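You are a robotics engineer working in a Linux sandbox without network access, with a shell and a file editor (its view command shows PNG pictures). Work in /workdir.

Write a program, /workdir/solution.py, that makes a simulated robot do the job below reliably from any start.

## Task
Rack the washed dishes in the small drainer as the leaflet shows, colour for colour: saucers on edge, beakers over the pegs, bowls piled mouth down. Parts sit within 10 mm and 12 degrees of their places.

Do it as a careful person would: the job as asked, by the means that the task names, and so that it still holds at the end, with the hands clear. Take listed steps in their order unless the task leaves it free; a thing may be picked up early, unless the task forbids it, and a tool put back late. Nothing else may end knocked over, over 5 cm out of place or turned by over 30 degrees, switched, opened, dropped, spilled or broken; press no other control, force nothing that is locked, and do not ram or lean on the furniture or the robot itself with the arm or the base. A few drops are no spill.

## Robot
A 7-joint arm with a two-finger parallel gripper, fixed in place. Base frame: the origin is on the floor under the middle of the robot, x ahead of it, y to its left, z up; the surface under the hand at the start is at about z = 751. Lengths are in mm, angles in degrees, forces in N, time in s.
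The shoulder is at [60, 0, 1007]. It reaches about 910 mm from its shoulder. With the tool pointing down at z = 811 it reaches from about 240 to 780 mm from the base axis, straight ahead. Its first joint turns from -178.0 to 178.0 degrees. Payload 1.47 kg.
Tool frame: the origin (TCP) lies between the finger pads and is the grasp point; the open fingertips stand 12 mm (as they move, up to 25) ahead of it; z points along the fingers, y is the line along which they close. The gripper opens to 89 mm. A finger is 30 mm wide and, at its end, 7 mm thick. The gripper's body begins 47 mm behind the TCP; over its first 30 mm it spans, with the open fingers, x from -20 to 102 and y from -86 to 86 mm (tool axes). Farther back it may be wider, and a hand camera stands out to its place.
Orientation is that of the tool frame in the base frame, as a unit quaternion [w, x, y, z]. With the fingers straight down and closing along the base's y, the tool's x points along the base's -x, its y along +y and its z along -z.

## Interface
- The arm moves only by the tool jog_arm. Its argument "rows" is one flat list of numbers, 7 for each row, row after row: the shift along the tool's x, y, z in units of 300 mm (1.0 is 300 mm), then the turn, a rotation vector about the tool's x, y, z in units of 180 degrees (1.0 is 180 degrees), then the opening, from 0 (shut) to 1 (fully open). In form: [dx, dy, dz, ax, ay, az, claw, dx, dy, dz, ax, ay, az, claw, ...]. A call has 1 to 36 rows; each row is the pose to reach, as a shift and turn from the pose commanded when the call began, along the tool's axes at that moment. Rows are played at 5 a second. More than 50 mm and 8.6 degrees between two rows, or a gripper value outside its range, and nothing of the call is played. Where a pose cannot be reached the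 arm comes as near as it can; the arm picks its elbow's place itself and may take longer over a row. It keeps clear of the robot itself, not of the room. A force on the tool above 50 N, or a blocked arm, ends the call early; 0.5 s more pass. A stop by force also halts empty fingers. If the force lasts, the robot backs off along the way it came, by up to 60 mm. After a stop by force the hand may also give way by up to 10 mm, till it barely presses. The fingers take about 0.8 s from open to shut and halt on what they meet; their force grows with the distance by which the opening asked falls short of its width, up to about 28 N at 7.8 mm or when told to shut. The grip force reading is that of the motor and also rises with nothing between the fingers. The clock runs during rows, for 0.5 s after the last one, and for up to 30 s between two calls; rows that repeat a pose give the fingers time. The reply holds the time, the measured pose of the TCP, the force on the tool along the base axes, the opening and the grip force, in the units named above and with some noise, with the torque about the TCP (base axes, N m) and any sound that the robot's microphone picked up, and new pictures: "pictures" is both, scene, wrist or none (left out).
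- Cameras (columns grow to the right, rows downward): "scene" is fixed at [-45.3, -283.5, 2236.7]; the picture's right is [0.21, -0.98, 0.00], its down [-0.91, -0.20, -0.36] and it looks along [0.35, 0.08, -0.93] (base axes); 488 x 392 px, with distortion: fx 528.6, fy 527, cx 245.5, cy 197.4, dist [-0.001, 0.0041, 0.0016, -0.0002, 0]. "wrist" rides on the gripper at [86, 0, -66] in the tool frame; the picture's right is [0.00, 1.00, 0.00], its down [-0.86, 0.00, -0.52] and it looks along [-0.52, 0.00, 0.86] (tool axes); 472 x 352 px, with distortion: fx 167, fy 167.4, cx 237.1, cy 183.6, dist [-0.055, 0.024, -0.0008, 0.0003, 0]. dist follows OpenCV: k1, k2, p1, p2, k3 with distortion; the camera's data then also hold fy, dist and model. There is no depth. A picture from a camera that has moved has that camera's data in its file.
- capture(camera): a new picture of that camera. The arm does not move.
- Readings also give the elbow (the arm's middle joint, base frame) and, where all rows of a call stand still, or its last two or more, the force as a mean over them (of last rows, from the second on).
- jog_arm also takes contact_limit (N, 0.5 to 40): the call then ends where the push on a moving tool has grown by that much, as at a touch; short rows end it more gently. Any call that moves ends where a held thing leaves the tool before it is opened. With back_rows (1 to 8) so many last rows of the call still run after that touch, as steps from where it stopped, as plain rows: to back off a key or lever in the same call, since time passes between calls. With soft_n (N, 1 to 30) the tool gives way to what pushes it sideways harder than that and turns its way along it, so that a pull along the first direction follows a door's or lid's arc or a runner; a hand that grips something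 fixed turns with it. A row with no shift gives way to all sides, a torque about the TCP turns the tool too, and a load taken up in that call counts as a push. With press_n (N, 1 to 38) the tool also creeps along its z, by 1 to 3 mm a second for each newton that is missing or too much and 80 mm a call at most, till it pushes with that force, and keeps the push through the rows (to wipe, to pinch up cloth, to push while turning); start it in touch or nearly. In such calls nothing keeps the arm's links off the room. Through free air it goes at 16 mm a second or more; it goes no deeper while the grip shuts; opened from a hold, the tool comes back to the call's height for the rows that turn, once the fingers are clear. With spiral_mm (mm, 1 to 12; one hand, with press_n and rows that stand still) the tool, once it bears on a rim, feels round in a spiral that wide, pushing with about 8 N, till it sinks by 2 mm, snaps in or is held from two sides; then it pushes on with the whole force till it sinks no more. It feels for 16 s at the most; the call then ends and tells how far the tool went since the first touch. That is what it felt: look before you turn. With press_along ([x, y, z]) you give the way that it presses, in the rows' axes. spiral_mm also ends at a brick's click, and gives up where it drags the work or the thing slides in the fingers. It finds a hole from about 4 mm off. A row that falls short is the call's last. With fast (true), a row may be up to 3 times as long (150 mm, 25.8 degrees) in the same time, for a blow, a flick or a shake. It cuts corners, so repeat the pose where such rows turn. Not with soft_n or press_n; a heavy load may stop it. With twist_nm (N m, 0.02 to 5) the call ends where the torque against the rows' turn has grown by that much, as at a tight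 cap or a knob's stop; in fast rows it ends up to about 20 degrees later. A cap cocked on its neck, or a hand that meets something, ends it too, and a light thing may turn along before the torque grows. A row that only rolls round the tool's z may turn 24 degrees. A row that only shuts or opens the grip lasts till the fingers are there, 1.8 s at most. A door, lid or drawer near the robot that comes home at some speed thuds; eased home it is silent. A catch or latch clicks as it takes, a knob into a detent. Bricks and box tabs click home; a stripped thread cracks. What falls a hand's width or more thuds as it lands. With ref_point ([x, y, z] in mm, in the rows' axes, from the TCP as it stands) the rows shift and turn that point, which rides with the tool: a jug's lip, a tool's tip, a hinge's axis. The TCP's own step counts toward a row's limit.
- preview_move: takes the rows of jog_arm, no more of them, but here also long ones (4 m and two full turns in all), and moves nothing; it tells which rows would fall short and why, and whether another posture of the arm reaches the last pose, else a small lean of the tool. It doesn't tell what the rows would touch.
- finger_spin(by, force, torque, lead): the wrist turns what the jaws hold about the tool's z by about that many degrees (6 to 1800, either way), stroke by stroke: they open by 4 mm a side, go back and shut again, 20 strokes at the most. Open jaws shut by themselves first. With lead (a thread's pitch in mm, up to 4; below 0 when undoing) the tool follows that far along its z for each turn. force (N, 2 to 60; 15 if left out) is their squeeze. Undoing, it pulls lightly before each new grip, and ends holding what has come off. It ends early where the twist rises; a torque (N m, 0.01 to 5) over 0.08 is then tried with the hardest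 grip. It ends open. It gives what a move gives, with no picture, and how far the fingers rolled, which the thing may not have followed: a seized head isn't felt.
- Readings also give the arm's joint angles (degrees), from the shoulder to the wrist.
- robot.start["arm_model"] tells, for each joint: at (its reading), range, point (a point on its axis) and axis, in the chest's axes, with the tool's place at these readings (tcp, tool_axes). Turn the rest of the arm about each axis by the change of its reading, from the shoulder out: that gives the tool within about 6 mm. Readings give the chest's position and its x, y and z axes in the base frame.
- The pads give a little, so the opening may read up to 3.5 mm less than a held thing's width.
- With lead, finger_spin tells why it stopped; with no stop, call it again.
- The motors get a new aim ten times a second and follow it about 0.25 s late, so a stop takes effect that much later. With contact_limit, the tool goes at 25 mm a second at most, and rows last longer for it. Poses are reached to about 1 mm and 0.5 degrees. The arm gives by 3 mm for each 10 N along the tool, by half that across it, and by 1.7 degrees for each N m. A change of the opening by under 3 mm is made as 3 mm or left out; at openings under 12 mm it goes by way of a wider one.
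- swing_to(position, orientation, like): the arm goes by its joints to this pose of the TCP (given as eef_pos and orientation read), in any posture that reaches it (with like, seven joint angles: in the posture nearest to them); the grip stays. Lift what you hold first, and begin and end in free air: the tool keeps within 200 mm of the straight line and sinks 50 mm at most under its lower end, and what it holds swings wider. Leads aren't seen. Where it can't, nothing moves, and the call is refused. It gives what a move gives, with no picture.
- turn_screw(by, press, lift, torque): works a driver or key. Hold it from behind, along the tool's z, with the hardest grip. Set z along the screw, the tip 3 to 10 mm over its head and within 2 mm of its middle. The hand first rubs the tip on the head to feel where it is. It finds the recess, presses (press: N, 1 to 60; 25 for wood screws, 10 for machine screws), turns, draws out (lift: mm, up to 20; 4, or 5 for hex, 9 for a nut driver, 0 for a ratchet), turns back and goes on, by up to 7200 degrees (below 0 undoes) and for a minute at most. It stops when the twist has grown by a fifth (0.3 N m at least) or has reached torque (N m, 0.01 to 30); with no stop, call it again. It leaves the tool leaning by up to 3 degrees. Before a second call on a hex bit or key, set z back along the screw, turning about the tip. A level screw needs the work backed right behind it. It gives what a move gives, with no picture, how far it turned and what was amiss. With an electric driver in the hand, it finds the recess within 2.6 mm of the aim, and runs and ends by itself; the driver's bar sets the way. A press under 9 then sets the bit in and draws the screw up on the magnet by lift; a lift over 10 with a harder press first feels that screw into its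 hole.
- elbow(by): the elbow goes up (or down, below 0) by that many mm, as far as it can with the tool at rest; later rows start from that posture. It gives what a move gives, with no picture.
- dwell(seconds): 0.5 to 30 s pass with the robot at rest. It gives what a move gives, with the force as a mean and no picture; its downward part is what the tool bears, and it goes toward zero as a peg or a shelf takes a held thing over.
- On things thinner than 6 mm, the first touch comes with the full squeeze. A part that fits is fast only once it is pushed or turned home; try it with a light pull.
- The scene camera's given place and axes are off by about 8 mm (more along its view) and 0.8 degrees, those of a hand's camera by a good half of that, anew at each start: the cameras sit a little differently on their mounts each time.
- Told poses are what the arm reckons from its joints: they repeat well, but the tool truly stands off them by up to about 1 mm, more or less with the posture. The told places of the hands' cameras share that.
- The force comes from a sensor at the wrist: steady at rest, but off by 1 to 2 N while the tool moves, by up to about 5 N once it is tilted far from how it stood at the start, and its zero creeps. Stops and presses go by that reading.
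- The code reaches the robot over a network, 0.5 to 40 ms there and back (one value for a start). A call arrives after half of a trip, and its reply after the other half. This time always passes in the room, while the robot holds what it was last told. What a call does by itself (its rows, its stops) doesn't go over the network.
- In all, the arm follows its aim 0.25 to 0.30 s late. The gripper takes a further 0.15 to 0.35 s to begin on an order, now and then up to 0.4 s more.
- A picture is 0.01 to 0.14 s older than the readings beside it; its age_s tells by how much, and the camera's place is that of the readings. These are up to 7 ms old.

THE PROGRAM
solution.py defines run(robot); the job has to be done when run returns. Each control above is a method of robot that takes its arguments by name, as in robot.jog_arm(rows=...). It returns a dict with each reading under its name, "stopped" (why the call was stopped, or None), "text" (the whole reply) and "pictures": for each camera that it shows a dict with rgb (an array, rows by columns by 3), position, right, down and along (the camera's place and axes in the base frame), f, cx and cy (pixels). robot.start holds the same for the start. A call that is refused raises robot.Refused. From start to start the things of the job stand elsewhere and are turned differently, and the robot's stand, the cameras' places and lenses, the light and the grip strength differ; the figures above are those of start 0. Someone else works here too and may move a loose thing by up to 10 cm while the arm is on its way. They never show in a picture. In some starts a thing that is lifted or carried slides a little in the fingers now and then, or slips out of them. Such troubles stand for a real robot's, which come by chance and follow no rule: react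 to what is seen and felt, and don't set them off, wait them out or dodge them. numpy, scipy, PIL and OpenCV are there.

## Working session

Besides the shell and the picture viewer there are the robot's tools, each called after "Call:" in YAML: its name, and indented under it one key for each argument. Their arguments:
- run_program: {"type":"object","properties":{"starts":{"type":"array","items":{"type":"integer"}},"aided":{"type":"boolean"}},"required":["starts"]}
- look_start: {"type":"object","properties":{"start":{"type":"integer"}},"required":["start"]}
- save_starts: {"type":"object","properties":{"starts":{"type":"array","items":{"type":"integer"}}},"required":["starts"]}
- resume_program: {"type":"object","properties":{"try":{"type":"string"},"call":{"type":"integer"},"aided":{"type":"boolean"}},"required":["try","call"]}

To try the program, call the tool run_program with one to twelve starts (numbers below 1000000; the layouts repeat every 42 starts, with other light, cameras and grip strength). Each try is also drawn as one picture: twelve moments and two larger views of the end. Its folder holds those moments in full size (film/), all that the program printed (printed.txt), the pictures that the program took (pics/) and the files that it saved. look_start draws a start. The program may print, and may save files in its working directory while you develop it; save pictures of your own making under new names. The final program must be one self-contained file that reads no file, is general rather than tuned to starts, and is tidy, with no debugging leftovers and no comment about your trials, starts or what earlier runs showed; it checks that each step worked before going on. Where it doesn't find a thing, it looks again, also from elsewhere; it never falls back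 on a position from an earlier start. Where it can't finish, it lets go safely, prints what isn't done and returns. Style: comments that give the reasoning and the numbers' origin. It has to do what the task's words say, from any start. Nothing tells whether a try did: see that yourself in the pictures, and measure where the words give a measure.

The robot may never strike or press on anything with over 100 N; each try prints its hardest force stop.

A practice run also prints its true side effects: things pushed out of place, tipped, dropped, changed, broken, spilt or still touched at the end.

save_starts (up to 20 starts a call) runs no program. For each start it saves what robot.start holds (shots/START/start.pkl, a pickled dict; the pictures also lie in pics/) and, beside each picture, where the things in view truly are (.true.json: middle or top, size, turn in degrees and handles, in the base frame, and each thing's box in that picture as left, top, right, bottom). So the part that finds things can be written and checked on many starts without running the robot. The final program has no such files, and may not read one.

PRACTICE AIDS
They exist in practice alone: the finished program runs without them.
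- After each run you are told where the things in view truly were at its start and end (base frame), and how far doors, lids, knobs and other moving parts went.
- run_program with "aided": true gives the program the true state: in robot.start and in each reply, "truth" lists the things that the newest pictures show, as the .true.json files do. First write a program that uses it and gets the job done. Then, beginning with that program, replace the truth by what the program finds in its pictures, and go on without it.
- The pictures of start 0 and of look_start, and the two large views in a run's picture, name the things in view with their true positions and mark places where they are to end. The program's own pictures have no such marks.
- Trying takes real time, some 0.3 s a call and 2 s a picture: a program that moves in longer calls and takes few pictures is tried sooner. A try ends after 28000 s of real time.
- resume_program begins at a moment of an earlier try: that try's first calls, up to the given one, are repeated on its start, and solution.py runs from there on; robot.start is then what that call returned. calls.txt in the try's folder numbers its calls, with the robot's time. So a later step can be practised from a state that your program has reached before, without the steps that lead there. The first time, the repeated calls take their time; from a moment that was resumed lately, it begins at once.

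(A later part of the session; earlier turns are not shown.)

View /workdir/runs/027_start39/film.png

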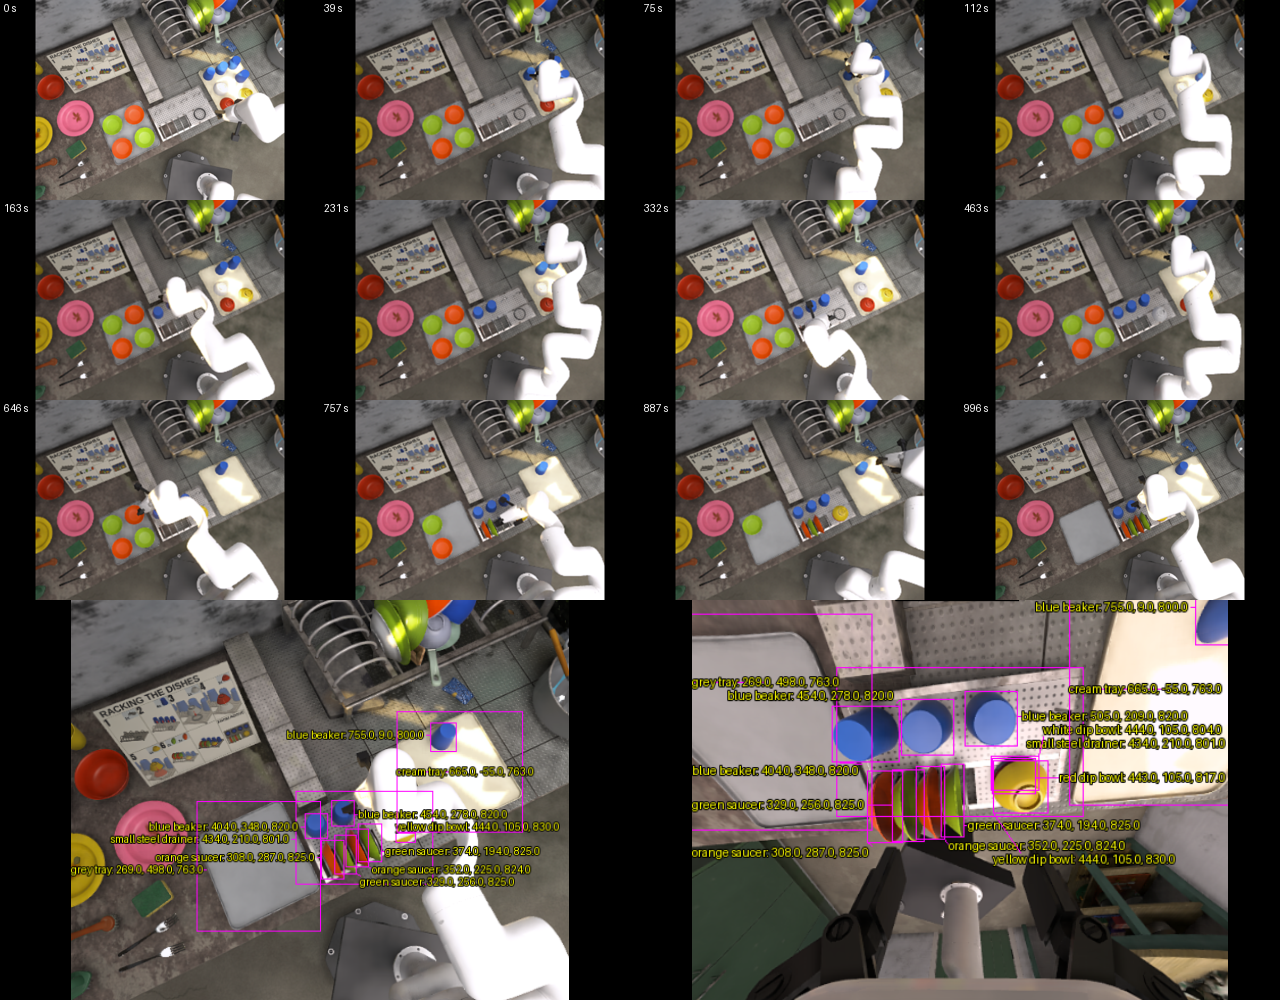

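View /workdir/runs/027_start36/film.png

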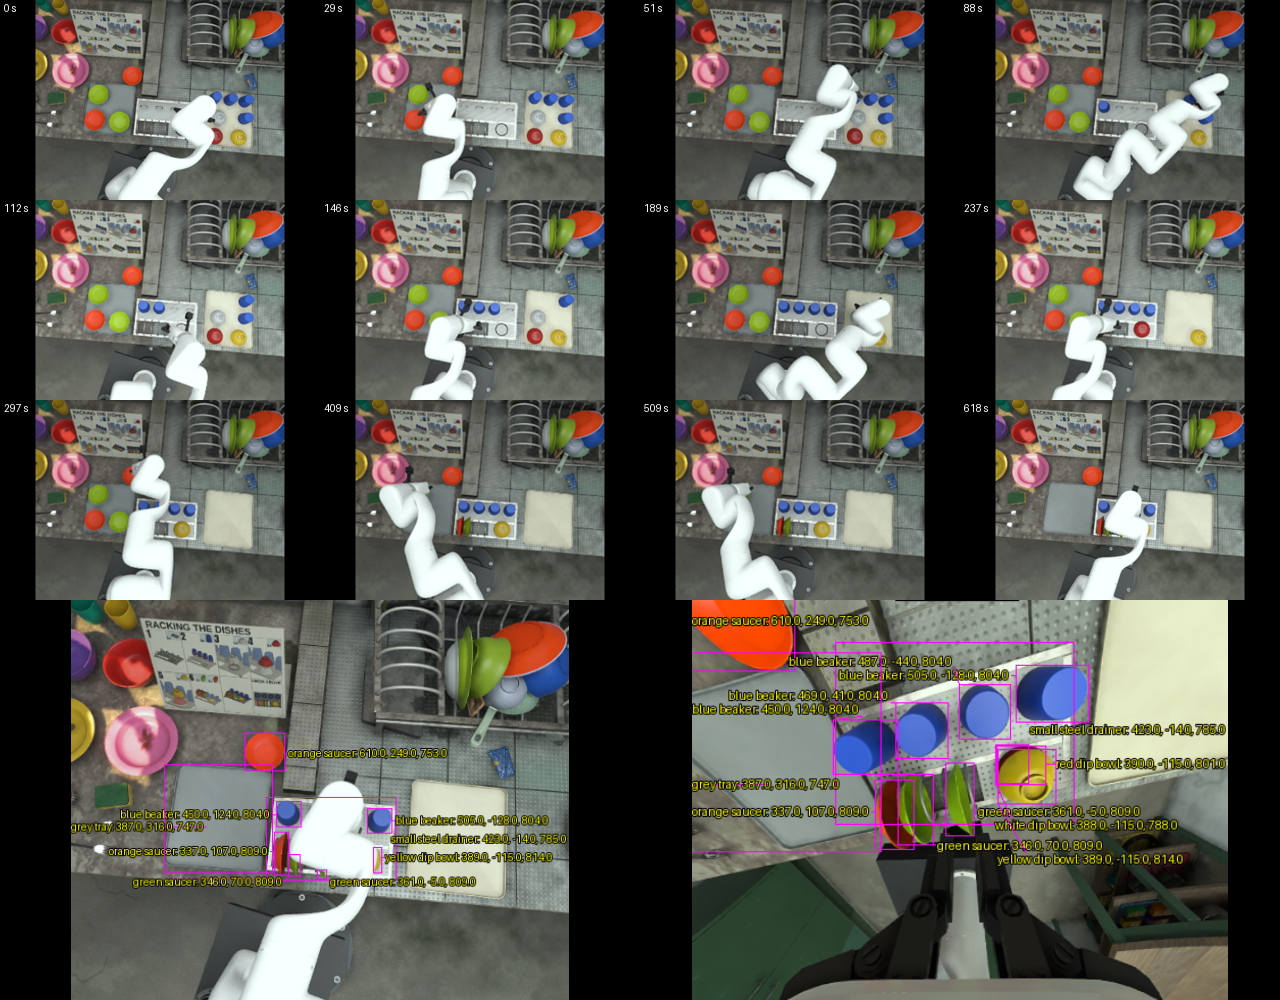

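```bash
cd /workdir && ls && wc -l src/*.py && cat src/p0_head.py src/p1*.py
```

```text
pics
runs
shots
solution.py
src
start0
tools
v
  146 src/p0_head.py
  195 src/p1_view.py
  279 src/p2_dish.py
  229 src/p3_arm.py
  112 src/p4_plan.py
  411 src/p5_job.py
 1372 total
"""Rack the washed dishes in the small drainer, as the leaflet shows.

The drainer is found by its dark ring and measured by the holes in its plate,
which also calibrate the hand's camera. Dishes are measured by laying their
outlines on two pictures. Each one is looked at again just before the grip, in
the hand, and after it has been set down by touch. Whatever has been moved, has
slipped or sits badly is looked for afresh and racked again.

Lengths are in mm, angles in degrees and forces in N.
"""
from collections import namedtuple
from contextlib import contextmanager, suppress
from functools import cached_property
from itertools import combinations, cycle, islice, product

import cv2
import numpy as np
from scipy import ndimage
from scipy.optimize import least_squares
from scipy.spatial import cKDTree
from scipy.spatial.transform import Rotation

X, Y, Z = np.eye(3)

# The drainer's build, triangulated from close pictures. Its frame has the origin in the
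# middle of the plate's top, x from the hoops toward the ring, and y toward the pegs.
PLATE_HALF = (175, 106)
PLATE_HEIGHT = 24  # over the counter
TRAY_FLOOR = 4 - PLATE_HEIGHT  # the trays stand on the same counter, and are 4 thick
HOLE_PITCH = 11.0
HOLES = np.array(
    [(-154.8 + HOLE_PITCH * i, -1.9 + HOLE_PITCH * j, 0) for i in range(29) for j in range(9)]
    + [(26.2 + HOLE_PITCH * i, -84.9 + HOLE_PITCH * j, 0) for i in range(13) for j in range(6)])
RING, RING_RADIUS, RING_HEIGHT = np.array([92.0, -54.0, 0.0]), 33, 9
PEGS, PEG_ROW, PEG_WIDTH, PEG_HEIGHT = (-129, -43, 43, 129), 56, 36, 62
HOOPS, HOOP_ROW, HOOP_WIDTH, HOOP_HEIGHT = (-152, -114, -76, -38, 0), -58, 86, 65
# The big rack behind it, triangulated likewise: its front, the top of its load, and how far
# that load may stick out (a pan's handle does by 60).
RACK_FRONT, RACK_TOP, RACK_OVERHANG = 300, 250, 65

# The dishes' sizes, from their outlines in such pictures, and what follows for the hand.
Shape = namedtuple("Shape", [
    "name", "radius", "height",
    "wall",       # (radius, height from the middle) of the conical wall at its foot and mouth
    "foot_ring",  # its inner and outer radius, if there is one
    "resting",    # whether the mouth is up (1) or down (-1) on the tray
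    "opening",    # the fingers' gap round it: just wide enough, as neighbours stand close
    "held",       # the gaps at which the fingers have it, by its width where it is gripped
    "lead",       # the straight run that takes the fingers onto it and off it
    "drop"])      # the height over its place at which it clears peg, pile or hoops
BEAKER = Shape("beaker", 34, 78, wall=((25.6, -37.5), (33.7, 39)), foot_ring=(),
               resting=-1, opening=76, held=(50, 68), lead=50, drop=80)
BOWL = Shape("bowl", 46, 48, wall=((28.2, -13.8), (45.9, 23)), foot_ring=(16.5, 21),
             resting=-1, opening=54, held=(34, 43), lead=30, drop=50)
SAUCER = Shape("saucer", 58, 25, wall=((36, -12.5), (58.3, 10.8)), foot_ring=(),
               resting=1, opening=14, held=(1.5, 9), lead=35, drop=95)

# The leaflet's steps in their order: shape, colour, middle and the way that the mouth faces.
# Piled bowls nest 13 apart. Saucers stand midway between two hoops, hollow toward the
# bowls, and sink into the plate's 72 wide well till their middles are 45.5 over it.
LEAFLET = ([(BEAKER, "blue", (x, PEG_ROW, BEAKER.height / 2), -Z) for x in PEGS]
           + [(BOWL, colour, RING + (23 + 13 * k) * Z, -Z)
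              for k, colour in enumerate(("white", "red", "yellow"))]
           + [(SAUCER, colour, (x + 19, HOOP_ROW, 45.5), X)
              for x, colour in zip(HOOPS, ("orange", "green", "orange", "green"))])
IN_PLACE = (8, 10)  # the task's 10 mm and 12 degrees, less what a measurement may be off
COUNTER = 751  # its stated height, good enough to look for the ring; the plate gives the true one


def unit(v):
    return np.asarray(v, float) / max(np.linalg.norm(v), 1e-9)


def turn(axis, degrees):
    return Rotation.from_rotvec(unit(axis) * np.radians(degrees)).as_matrix()


def level(degrees):
    """The level unit vector with this heading."""
    return np.array([np.cos(np.radians(degrees)), np.sin(np.radians(degrees)), 0.0])


def heading(v):
    """The direction of a vector as seen from above."""
    return np.degrees(np.arctan2(v[1], v[0]))


def spokes(count):
    """So many level unit vectors, evenly round the circle."""
    angles = np.linspace(0, 2 * np.pi, count, endpoint=False)
    return np.column_stack([np.cos(angles), np.sin(angles), np.zeros(count)])


def dotted(a, b, spacing):
    """Points from a to b, ends included, no farther apart than spacing."""
    length = np.linalg.norm(np.subtract(b, a), axis=-1).max()
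    return np.linspace(a, b, int(length / spacing) + 2)


def tipping(a, b):
    """The rotation vector of the shortest turn from direction a to direction b."""
    across = np.cross(a, b)
    return unit(across) * np.arctan2(np.linalg.norm(across), a @ b)


def angle_between(a, b):
    return np.degrees(np.arccos(np.clip(unit(a) @ unit(b), -1, 1)))


def axes_along(z, x):
    """Axes with this z, and their x as near to the given one as can be."""
    z = unit(z)
    y = unit(np.cross(z, x))
    return np.column_stack([np.cross(y, z), y, z])


class Pose:
    """A frame: its origin p and its axes, the columns of R."""

    def __init__(self, p, R):
        self.p, self.R = np.array(p, float), np.array(R, float)

    def out(self, points):
        """From this frame's coordinates to those outside it."""
        return np.asarray(points, float) @ self.R.T + self.p

    def into(self, points):
        """From the coordinates outside this frame to its own."""
        return (np.asarray(points, float) - self.p) @ self.R

    def shifted(self, by):
        return Pose(self.p + by, self.R)

    def backed(self, mm):
        """The pose drawn back along its own z."""
        return self.shifted(-mm * self.R[:, 2])

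    def at_height(self, z):
        return Pose([*self.p[:2], z], self.R)

    def near(self, other, mm, degrees):
        twist = Rotation.from_matrix(self.R.T @ other.R).magnitude()
        return np.linalg.norm(self.p - other.p) < mm and np.degrees(twist) < degrees


ORIGIN = Pose(np.zeros(3), np.eye(3))


# ---------------------------------------------------------------- cameras

class View:
    """A picture with its camera.

    mount corrects the camera's told place: a shift (mm) and a rotation
    vector (radians), both in the camera's own axes.
    """

    def __init__(self, picture, mount=np.zeros(6)):
        self.rgb = np.asarray(picture["rgb"], np.float32)
        self.focal = np.array([picture["f"], picture.get("fy", picture["f"])])
        self.centre = np.array([picture["cx"], picture["cy"]])
        self.dist = np.array(picture.get("dist", np.zeros(5)), float)
        self.told = Pose(picture["position"], np.column_stack(
            [picture["right"], picture["down"], picture["along"]]))
        self.remount(mount)

    def remount(self, mount):
        self.eye = Pose(self.told.out(mount[:3]),
                        self.told.R @ Rotation.from_rotvec(mount[3:]).as_matrix())

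    def project(self, points):
        """Pixels of base-frame points; what is behind the camera lands far outside."""
        local = self.eye.into(points)
        depth = np.maximum(local[..., 2], 1e-3)
        x, y = (np.clip(local[..., k] / depth, -4, 4) for k in (0, 1))
        k1, k2, p1, p2, k3 = self.dist
        r2 = np.minimum(x * x + y * y, 4)  # the lens model holds only to the corners
        radial = 1 + r2 * (k1 + r2 * (k2 + r2 * k3))
        bent = np.stack([x * radial + 2 * p1 * x * y + p2 * (r2 + 2 * x * x),
                         y * radial + p1 * (r2 + 2 * y * y) + 2 * p2 * x * y], -1)
        return bent * self.focal + self.centre

    def rays(self, pixels):
        """Unit lines of sight through pixels, in the base frame."""
        bent = (np.asarray(pixels, float).reshape(-1, 1, 2) - self.centre) / self.focal
        flat = cv2.undistortPointsIter(bent, np.eye(3), self.dist, None, None,
                                       (cv2.TERM_CRITERIA_COUNT, 30, 0)).reshape(-1, 2)
        rays = np.column_stack([flat, np.ones(len(flat))]) @ self.eye.R.T
        return rays / np.linalg.norm(rays, axis=1, keepdims=True)

    def inside(self, pixels, margin=2):
        size = np.array(self.rgb.shape[1::-1])
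        return np.all((pixels >= margin) & (pixels <= size - 1 - margin), axis=-1)

    def plan(self, middle, half, step):
        """A level square grid round middle: its points, and their pixels."""
        ticks = np.arange(-half, half + step / 2, step)
        points = middle + ticks[None, :, None] * X + ticks[:, None, None] * Y
        return points, self.project(points)


def sample(image, pixels):
    """The image at a two-dimensional array of pixels."""
    return cv2.remap(image, pixels.astype(np.float32), None, cv2.INTER_LINEAR,
                     borderMode=cv2.BORDER_REPLICATE)


def blur(image, sigma):
    return cv2.GaussianBlur(image, (0, 0), sigma)


def log_grey(view):
    """Brightness on a scale on which contrasts don't depend on the light."""
    return np.log(view.rgb.mean(axis=2) + 10)


# ---------------------------------------------------------------- seeing the drainer

ENOUGH_HOLES = 40  # an eighth of them: more than fall on the pattern by chance


def find_rings(view, height):
    """(contrast, place) of what looks like the drainer's dark ring, best first."""
    step = 3.0
    points, pixels = view.plan(np.array([200.0, 0.0, height]), 750, step)  # all within reach
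    grey = sample(log_grey(view), pixels)

    def at(radius, angle):
        by = np.round(level(angle) * radius / step).astype(int)
        return np.roll(grey, (-by[1], -by[0]), (0, 1))

    # 12 mm from the ring is four pixels of the scene camera: bright plate, clear of any blur.
    contrasts = [np.minimum(at(RING_RADIUS - 12, angle), at(RING_RADIUS + 12, angle))
                 - np.minimum.reduce([at(RING_RADIUS + d, angle) for d in (-step, 0, step)])
                 for angle in range(0, 360, 20)]
    # Three quarters of the way round have to be dark; a finger may hide the rest.
    score = np.sort(contrasts, axis=0)[4] * view.inside(pixels)
    peaks = (score == ndimage.maximum_filter(score, 15)) & (score > 0.12)
    return sorted(zip(score[peaks], points[peaks]), key=lambda ring: -ring[0])


def ring_seen(view, drainer):
    """The share of the ring that shows dark where this pose of the drainer puts it."""
    radii = RING_RADIUS + np.array([-12, 0, 12])
    points = drainer.out(RING + RING_HEIGHT / 2 * Z + radii[:, None, None] * spokes(24))
    inner, wall, outer = sample(view.rgb, view.project(points)).mean(axis=2)
    return np.mean(wall < 0.7 * np.minimum(inner, outer))


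def find_holes(view, middle):
    """Small dark spots on the level of middle: places, pixels and contrasts."""
    points, pixels = view.plan(middle, 310, 1.0)  # from the ring to the plate's far corner
    grey = sample(log_grey(view), pixels)
    smooth = blur(grey, 1.2)
    # A hole is darker than all eight of its sides; a wire or an edge is not.
    sides = [np.roll(smooth, by, (0, 1)) for by in
             ((5, 0), (-5, 0), (0, 5), (0, -5), (4, 4), (4, -4), (-4, 4), (-4, -4))]
    contrast = np.minimum.reduce(sides) - smooth
    spot = blur(grey, 3.5) - blur(grey, 1.6)
    peaks = (spot == ndimage.maximum_filter(spot, 7)) & (contrast > 0.04) & view.inside(pixels, 5)
    rows, cols = (index + 6 for index in np.nonzero(peaks[6:-6, 6:-6]))
    places = points[rows, cols]
    for k, (dr, dc) in enumerate(((0, 1), (1, 0))):  # the top of a parabola through the peak
        before, peak, after = (spot[rows + n * dr, cols + n * dc] for n in (-1, 0, 1))
        places[:, k] += 0.5 * (after - before) / np.maximum(2 * peak - before - after, 1e-6)
    return places, view.project(places), contrast[rows, cols]


def match_holes(view, middle):
    """Lay the drainer's hole pattern on the picture, whichever way it is turned.

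    Returns the drainer's pose, the matched holes of the pattern and their
    pixels, or None.
    """
    places, pixels, contrast = find_holes(view, middle)
    if len(places) < ENOUGH_HOLES:
        return None
    # Neighbouring holes give the rows' direction, and by their spacing the
    # plate's height. The counter's dimples are faint and so count for little.
    a, b = cKDTree(places).query_pairs(HOLE_PITCH * 1.2, output_type="ndarray").T
    links = places[a] - places[b]
    lengths = np.linalg.norm(links, axis=1)
    weights = np.minimum(np.minimum(contrast[a], contrast[b]), 0.3) ** 2
    weights *= lengths > HOLE_PITCH * 0.8
    phases = np.exp(4j * np.arctan2(links[:, 1], links[:, 0]))
    weights *= np.cos(np.angle(phases) - np.angle(weights @ phases)) > 0.8
    if np.count_nonzero(weights) < 30:
        return None
    yaw = np.degrees(np.angle(weights @ phases)) / 4
    order = np.argsort(lengths)
    pitch = lengths[order][np.searchsorted(np.cumsum(weights[order]), weights.sum() / 2)]

    candidates = []
    strength = np.repeat(np.minimum(contrast, 0.15), len(HOLES))
    for stretch in (0.99, 1.0, 1.01):  # the median spacing is good to a hundredth
        spots = view.eye.p + (places - view.eye.p) * stretch * HOLE_PITCH / pitch
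        for quarter in range(4):
            # Every pairing of a spot with a hole votes for a place of the drainer.
            guess = Pose([*middle[:2], spots[0, 2]], turn(Z, yaw + 90 * quarter))
            shifts = (guess.into(spots)[:, None] - HOLES).reshape(-1, 3)
            votes, edges, _ = np.histogram2d(shifts[:, 0], shifts[:, 1], 400,
                                             [[-200, 200]] * 2, weights=strength)
            votes = blur(votes, 1.3)
            peaks = (votes == ndimage.maximum_filter(votes, 7)) & (votes > 0.85 * votes.max())
            for i, j in zip(*np.nonzero(peaks)):
                # One row off, the pattern fits nearly as well; the ring settles that.
                pose = Pose(guess.out([edges[i] + 0.5, edges[j] + 0.5, 0]), guess.R)
                candidates.append((votes[i, j] * (1 + 0.3 * ring_seen(view, pose)), pose, spots))
    if not candidates:
        return None
    _, pose, scaled = max(candidates, key=lambda candidate: candidate[0])
    local = pose.into(scaled)[:, :2]
    pattern = cKDTree(HOLES[:, :2])
    for within in (2.5, 2.0, 1.2):  # an affine fit takes up what the camera's tilt is off
        gaps, nearest = pattern.query(local)
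        good = gaps < within
        if good.sum() < ENOUGH_HOLES:
            return None
        terms = np.column_stack([local, np.ones(len(local))])
        local = terms @ np.linalg.lstsq(terms[good], HOLES[nearest[good], :2], rcond=None)[0]
    return pose, HOLES[nearest[good]], pixels[good]


def calibrate(sightings, guess):
    """The drainer's pose and the hand camera's mount that explain all sightings.

    Returns both, and the median miss (pixels) of the sighting that agrees least.
    """
    def unpack(v):
        return Pose(guess.p + v[:3], turn(Z, v[3]) @ guess.R), np.r_[v[4:7], np.radians(v[7:])]

    def misses(v):
        pose, mount = unpack(v)
        for view, holes, pixels in sightings:
            view.remount(mount)
            yield view.project(pose.out(holes)) - pixels

    # The mount is stated to be off by about 5 mm and half a degree.
    best = least_squares(lambda v: np.concatenate([*misses(v), v[4:7] / 5, v[7:] / 0.5], axis=None),
                         np.zeros(10), loss="soft_l1", f_scale=0.7).x
    return (*unpack(best), max(np.median(np.hypot(*miss.T)) for miss in misses(best)))
```

```bash
cd /workdir && cat src/p2*.py
```

```text
# ---------------------------------------------------------------- seeing the dishes

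# The dishes' hues as the cameras show them, (middle, spread); the spread allows for colour
# casts and sunlight. Where two overlap, the shapes tell the dishes apart.
HUES = {"red": (0, 20), "orange": (16, 22), "yellow": (50, 18),
        "green": (80, 25), "blue": (220, 25)}
SEARCH = 260  # how far round the spot looked at the hand's camera shows dishes well
# Of a true outline 0.7 or more lies on edges, of a chance fit 0.5 at the most.
BORNE_OUT = 0.55
GRAIN = 0.014  # a smooth glaze varies by no more than this share of its brightness
IN_VIEW = 0.4  # with less of its outline in view, a dish can't be judged


class Dish:
    """A dish, or the place for one. Its axis points from its foot to its mouth."""

    def __init__(self, shape, colour, middle, axis):
        self.shape, self.colour = shape, colour
        self.middle, self.axis = np.array(middle, float), unit(axis)
        self.name = f"{colour} {shape.name}"

    def at(self, middle, axis):
        """The same dish elsewhere."""
        return Dish(self.shape, self.colour, middle, axis)

    def carried(self, start, end):
        """Where the dish gets to if it rides with a frame from pose start to pose end."""
        return self.at(end.out(start.into(self.middle)), end.R @ start.R.T @ self.axis)

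    def near(self, other, mm, degrees):
        return (self.name == other.name and np.linalg.norm(self.middle - other.middle) < mm
                and angle_between(self.axis, other.axis) < degrees)

    def frame(self, toward=None):
        """A frame in its middle, with z along its axis."""
        if toward is None:
            toward = Z if abs(self.axis[2]) < 0.9 else X
        return Pose(self.middle, axes_along(self.axis, toward))

    @cached_property
    def skin(self):
        """Points about 5 mm apart on the dish's foot and wall."""
        wall, end = self.shape.wall, -self.shape.height / 2
        foot = dotted((1, end), (max(self.shape.foot_ring, default=wall[0][0]), end), 5)
        return self.frame().out(np.vstack(
            [r * spokes(int(1.3 * r)) + h * Z for r, h in (*foot, *dotted(*wall, 5))]))

    def outline(self, eye):
        """The edges that show from eye.

        Gives points on them, the outward direction across the edge at each,
        and which of them belong to the foot ring.
        """
        frame = self.frame(eye - self.middle)
        aside, _, ahead = eye = frame.into(eye)
        (r0, h0), (r1, h1) = self.shape.wall
        # The wall faces the eye where the cosine round the axis is above this limit.
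        limit = (r0 + (r1 - r0) * (ahead - h0) / (h1 - h0)) / max(aside, 1e-6)
        ring = spokes(48)
        faces = ring[:, 0] > limit
        arcs = [(r1, h1, ring[faces != (ahead > h1)])]
        if not self.shape.foot_ring:
            arcs.append((r0, h0, ring[faces != (ahead < h0)]))
        elif ahead < h0:
            arcs += [(r, -self.shape.height / 2, ring[k::3])
                     for k, r in enumerate(self.shape.foot_ring)]
        points = [r * arc + h * Z for r, h, arc in arcs]
        tangents = [np.cross(Z, arc) for _, _, arc in arcs]
        for side in (-1, 1) if abs(limit) < 1 else ():
            spoke = np.array([limit, side * np.sqrt(1 - limit ** 2), 0])
            line = dotted(r0 * spoke + h0 * Z, r1 * spoke + h1 * Z, 6)
            points.append(line[1:-1])
            tangents.append(np.diff(line[1:], axis=0))
        points = np.vstack(points)
        across = np.cross(np.vstack(tangents), points - eye)
        across *= np.sign(np.sum(across[:, :2] * points[:, :2], axis=1, keepdims=True))
        # The foot ring's inner edge faces the axis.
        across[np.hypot(*points[:, :2].T) < sum(self.shape.foot_ring) / 2] *= -1
        across /= np.linalg.norm(across, axis=1, keepdims=True) + 1e-9
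        return frame.out(points), across @ frame.R.T, points[:, 2] < h0 - 1


def ramp(value, low, high):
    """A soft threshold: 0 at low, 1 at high."""
    return np.clip((value - low) / (high - low), 0, 1)


def colour_masks(rgb):
    """For each of the dishes' colours, how much each pixel has it (0 to 1)."""
    hue, saturation, value = cv2.split(cv2.cvtColor(blur(rgb, 0.6) / 255, cv2.COLOR_RGB2HSV))
    masks = {"white": ramp(saturation, 0.35, 0.2) * ramp(value, 0.15, 0.25)}
    vivid = ramp(saturation, 0.3, 0.5) * ramp(value, 0.08, 0.16)
    for colour, (middle, spread) in HUES.items():
        masks[colour] = vivid * ramp(np.abs((hue - middle + 180) % 360 - 180),
                                     spread + 3, spread - 3)
    return masks


def blot(mask, view, points):
    """Strike out of the mask what a body with these corners covers, and a little more."""
    hull = cv2.convexHull(np.round(view.project(points)).astype(np.int32))
    cv2.fillConvexPoly(mask, hull, 0)
    cv2.polylines(mask, [hull], True, 0, 5)


class HandView(View):
    """A picture of the hand's camera, with its colours and the part that the hand leaves clear."""

    def __init__(self, picture, mount, tool, gap):
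        super().__init__(picture, mount)
        self.masks = colour_masks(self.rgb)
        smooth = blur(self.rgb, 0.5) / 160
        self.tone = smooth ** 1.6  # near to linear light, in which blur leaves an edge where it is
        grey = smooth.mean(axis=2) + 0.1
        self.rough = blur(np.abs(grey - blur(grey, 1.5)) / grey, 1)
        self.burnt = ramp(blur(self.rgb, 1).min(axis=2), 240, 250)
        # Counter and plate are whitish too, but rougher than the picture's grain.
        self.plain = self.masks["white"] * (self.rough < GRAIN)
        self.masks["white"] *= cv2.dilate(self.plain, np.ones((7, 7)))
        self.clear = np.ones(self.rgb.shape[:2], np.float32)
        self.clear[int(self.project(tool.out([27, 0, -47]))[1]):] = 0  # the gripper's body
        for block in finger_blocks(gap):
            blot(self.clear, self, tool.out(block.reshape(-1, 3)))

    def clear_for(self, dish, others):
        """The part of the picture in which nothing known stands before the dish."""
        clear = self.clear.copy()
        reach = np.linalg.norm(dish.middle - self.eye.p)
        for other in others:
            if (np.linalg.norm(other.middle - self.eye.p) < reach
                    and np.linalg.norm(other.middle - dish.middle) < 200):
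                blot(clear, self, other.skin)
        return clear


def trace_edges(dish, view, clear, reach):
    """Look for the dish's edge up to reach pixels either side of its outline.

    Gives, for each outline point: the point, the direction across, the size
    of a pixel there, whether it is in view, the edge's offset in pixels and
    whether an edge was found.
    """
    points, across, on_foot = dish.outline(view.eye.p)
    pixel = np.linalg.norm(points - view.eye.p, axis=1) / view.focal[0]
    steps = np.arange(-reach - 2.5, reach + 2.6, 0.5)
    lines = view.project(points[:, None] + (across * pixel[:, None])[:, None] * steps[:, None])
    tone, own = sample(view.tone, lines), sample(view.masks[dish.colour], lines)
    free = sample(clear, lines) * view.inside(lines)
    change = np.linalg.norm(tone[:, 5:-3] - tone[:, 3:-5], axis=2)
    # Samples are half a pixel apart: [:-8] lies 2 pixels inside a candidate, [8:] as far outside.
    if dish.colour == "white":  # white may stand before white
        gate = own[:, :-8].copy()
    else:
        # Any other colour has to fall off there. Gloss greys the last pixels before the
        # edge, so look 3 more inward; a shadow keeps the dish's tint, but is much darker.
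        amount = own * np.ptp(tone, axis=2)
        within, has = (ndimage.maximum_filter1d(values, 7, origin=3, mode="nearest")[:, :-8]
                       for values in (amount, own))
        gate = ramp(has, 0.1, 0.5) * ramp(amount[:, 8:] / (within + 1e-3), 0.7, 0.4)
    # The foot ring's top catches more light than what lies round it.
    gate[on_foot] = (tone[:, 3:-5].sum(axis=2) > tone[:, 5:-3].sum(axis=2))[on_foot]
    strength = change * gate * free[:, 4:-4]
    peaks = (change[:, 1:-1] >= change[:, :-2]) & (change[:, 1:-1] > change[:, 2:])
    nearness = np.exp(-(steps[5:-5] / reach) ** 2)
    best = np.argmax(peaks * np.sqrt(strength[:, 1:-1]) * nearness, axis=1)
    each = np.arange(len(points))
    before, peak, after = (change[each, best + k] for k in range(3))
    offset = steps[best + 5] + 0.25 * (after - before) / np.maximum(2 * peak - before - after, 1e-6)
    shows = free[:, len(steps) // 2] > 0.5
    found = shows & peaks[each, best] & (strength[each, best + 1] > 0.05)
    return points, across, pixel, shows, offset * found, found


def support(dish, views, clears):
    """The share of the outline that is in view, and the share of that which lies on edges."""
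    shown, hits, chances = [], 0, 0
    for view, clear in zip(views, clears):
        points, _, pixel, shows, offset, found = trace_edges(dish, view, clear, 4)
        hit = found & (np.abs(offset) < np.maximum(1, 1.5 / pixel))
        # Where the picture is burnt out to white, a missing edge says little.
        burnt = sample(view.burnt, view.project(points)[None])[0] * ~hit
        shown.extend(shows)
        hits += hit.sum()
        chances += shows @ (1 - 0.7 * burnt)
    return np.mean(shown), hits / max(chances, 1)


def fit(guess, views, others, slack=(10, 10, 10, 10, 10, 10), axes=np.eye(3), reach=12):
    """Pull a dish's outline onto the edges in the views.

    slack is how far the guess may be off along and about axes (mm, degrees); the search
    for edges narrows from reach pixels to 2. Gives the dish, and its support.
    """
    clears = [view.clear_for(guess, others) for view in views]
    prior = np.kron(np.eye(2), axes.T) / np.r_[slack[:3], np.radians(slack[3:])][:, None]
    dish = guess
    for reach in np.geomspace(reach, 2, 6).round():
        points, across, pixel, _, offset, found = (np.concatenate(part) for part in zip(
            *(trace_edges(dish, view, clear, reach) for view, clear in zip(views, clears))))
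        J = np.hstack([across, np.cross(points - dish.middle, across)]) / pixel[:, None]
        strayed = np.r_[dish.middle - guess.middle, tipping(guess.axis, dish.axis)]
        step = np.zeros(6)
        for scale in (reach, reach / 2, reach / 4):  # stray edges count less and less
            weights = found / (1 + ((offset - J @ step) / scale) ** 2) ** 2 / reach ** 2
            step = np.linalg.solve(J.T * weights @ J + prior.T @ prior,
                                   J.T @ (weights * offset) - prior.T @ prior @ strayed)
        dish = dish.at(dish.middle + step[:3], Rotation.from_rotvec(step[3:]).apply(dish.axis))
    return (dish, *support(dish, views, clears))


def coverage(views, masks, middle, inner, outer):
    """Points of a level grid, and how much of a ring round each the views' masks cover."""
    step, covered = 2.5, []
    for view, mask in zip(views, masks):
        points, pixels = view.plan(middle, SEARCH, step)
        covered.append(sample(mask, pixels) * view.inside(pixels))
    ticks = step * np.arange(-(outer // step), outer // step + 1)
    radii = np.hypot(*np.meshgrid(ticks, ticks))
    ring = (radii >= inner) & (radii <= outer)
    return points, np.min([cv2.filter2D(cover, -1, ring / ring.sum()) for cover in covered], axis=0)


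def seeds(shape, colour, views, ground):
    """Likely middles of such a dish round a spot on the ground, likeliest first."""
    middle = ground + shape.height / 2 * Z
    if colour == "white":
        # Much is white here. The bowl is a smooth wall between two circles of edges.
        points, score = coverage(views, [view.plain for view in views], middle, 31, 39)
        edges = [np.maximum(ramp(view.rough, GRAIN / 7, GRAIN), 0.3 * view.burnt) for view in views]
        for radius, height in ((np.mean(shape.foot_ring), shape.height), (shape.radius, 0)):
            score *= coverage(views, edges, ground + height * Z, radius - 2, radius + 2)[1]
    else:
        points, score = coverage(views, [view.masks[colour] for view in views],
                                 middle, 0, shape.radius)
    for _ in range(16):
        best = np.unravel_index(np.argmax(score), score.shape)
        if score[best] < 0.15:
            return
        yield points[best]
        score[np.linalg.norm(points - points[best], axis=2) < 1.1 * shape.radius] = 0


def stands_out(dish, view, others):
    """How many times rougher the picture is along a dish's outline than on its smoothest third."""
    clear = view.clear_for(dish, others)
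    pixels = view.project(dish.outline(view.eye.p)[0])[None]
    edge = sample(view.rough, pixels)[sample(clear, pixels) * view.inside(pixels) > 0.5]
    around = np.ones_like(clear)
    blot(around, view, dish.skin)
    within = view.rough[cv2.erode(1 - around, np.ones((9, 9))) * clear > 0.5]
    if not (edge.size and within.size):
        return 3  # hidden in this view, which doesn't speak against it
    return np.median(edge) / (np.percentile(within, 30) + 1e-6)


def recognise(guess, views, others):
    """The dish that lies about as guessed, and the share of its outline that bears this out."""
    white = guess.colour == "white"
    # First it may only slide, so that a rough guess doesn't tilt toward stray edges.
    dish = fit(guess, views, others, slack=(30, 30, 10, 1, 1, 1), reach=6 if white else 12)[0]
    dish, shown, share = fit(dish, views, others, reach=6)
    if white:  # the pale, dimpled counter has edges for any outline, but no smooth inside
        share *= ramp(np.mean([stands_out(dish, view, others) for view in views]), 1, 2.5)
    return dish, share * (shown > IN_VIEW)


def tumbled(dish):
    """The dish every way up, about 45 degrees apart, where it is and lying on top of something."""
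    axes = [Z, -Z] + [spoke + slope * Z for spoke in spokes(8) for slope in (-1.2, 0, 1.2)]
    return [dish.at(dish.middle + rise * Z, axis) for rise in (0, 50) for axis in axes]


def askew(dish):
    """The dish tipped to every side where it stands, by about what a hoop or peg allows."""
    base = [*dish.middle[:2], dish.skin[:, 2].min()]
    return [dish.carried(Pose(base, np.eye(3)), Pose(base, turn(spoke, 25)))
            for spoke in spokes(12)]
```

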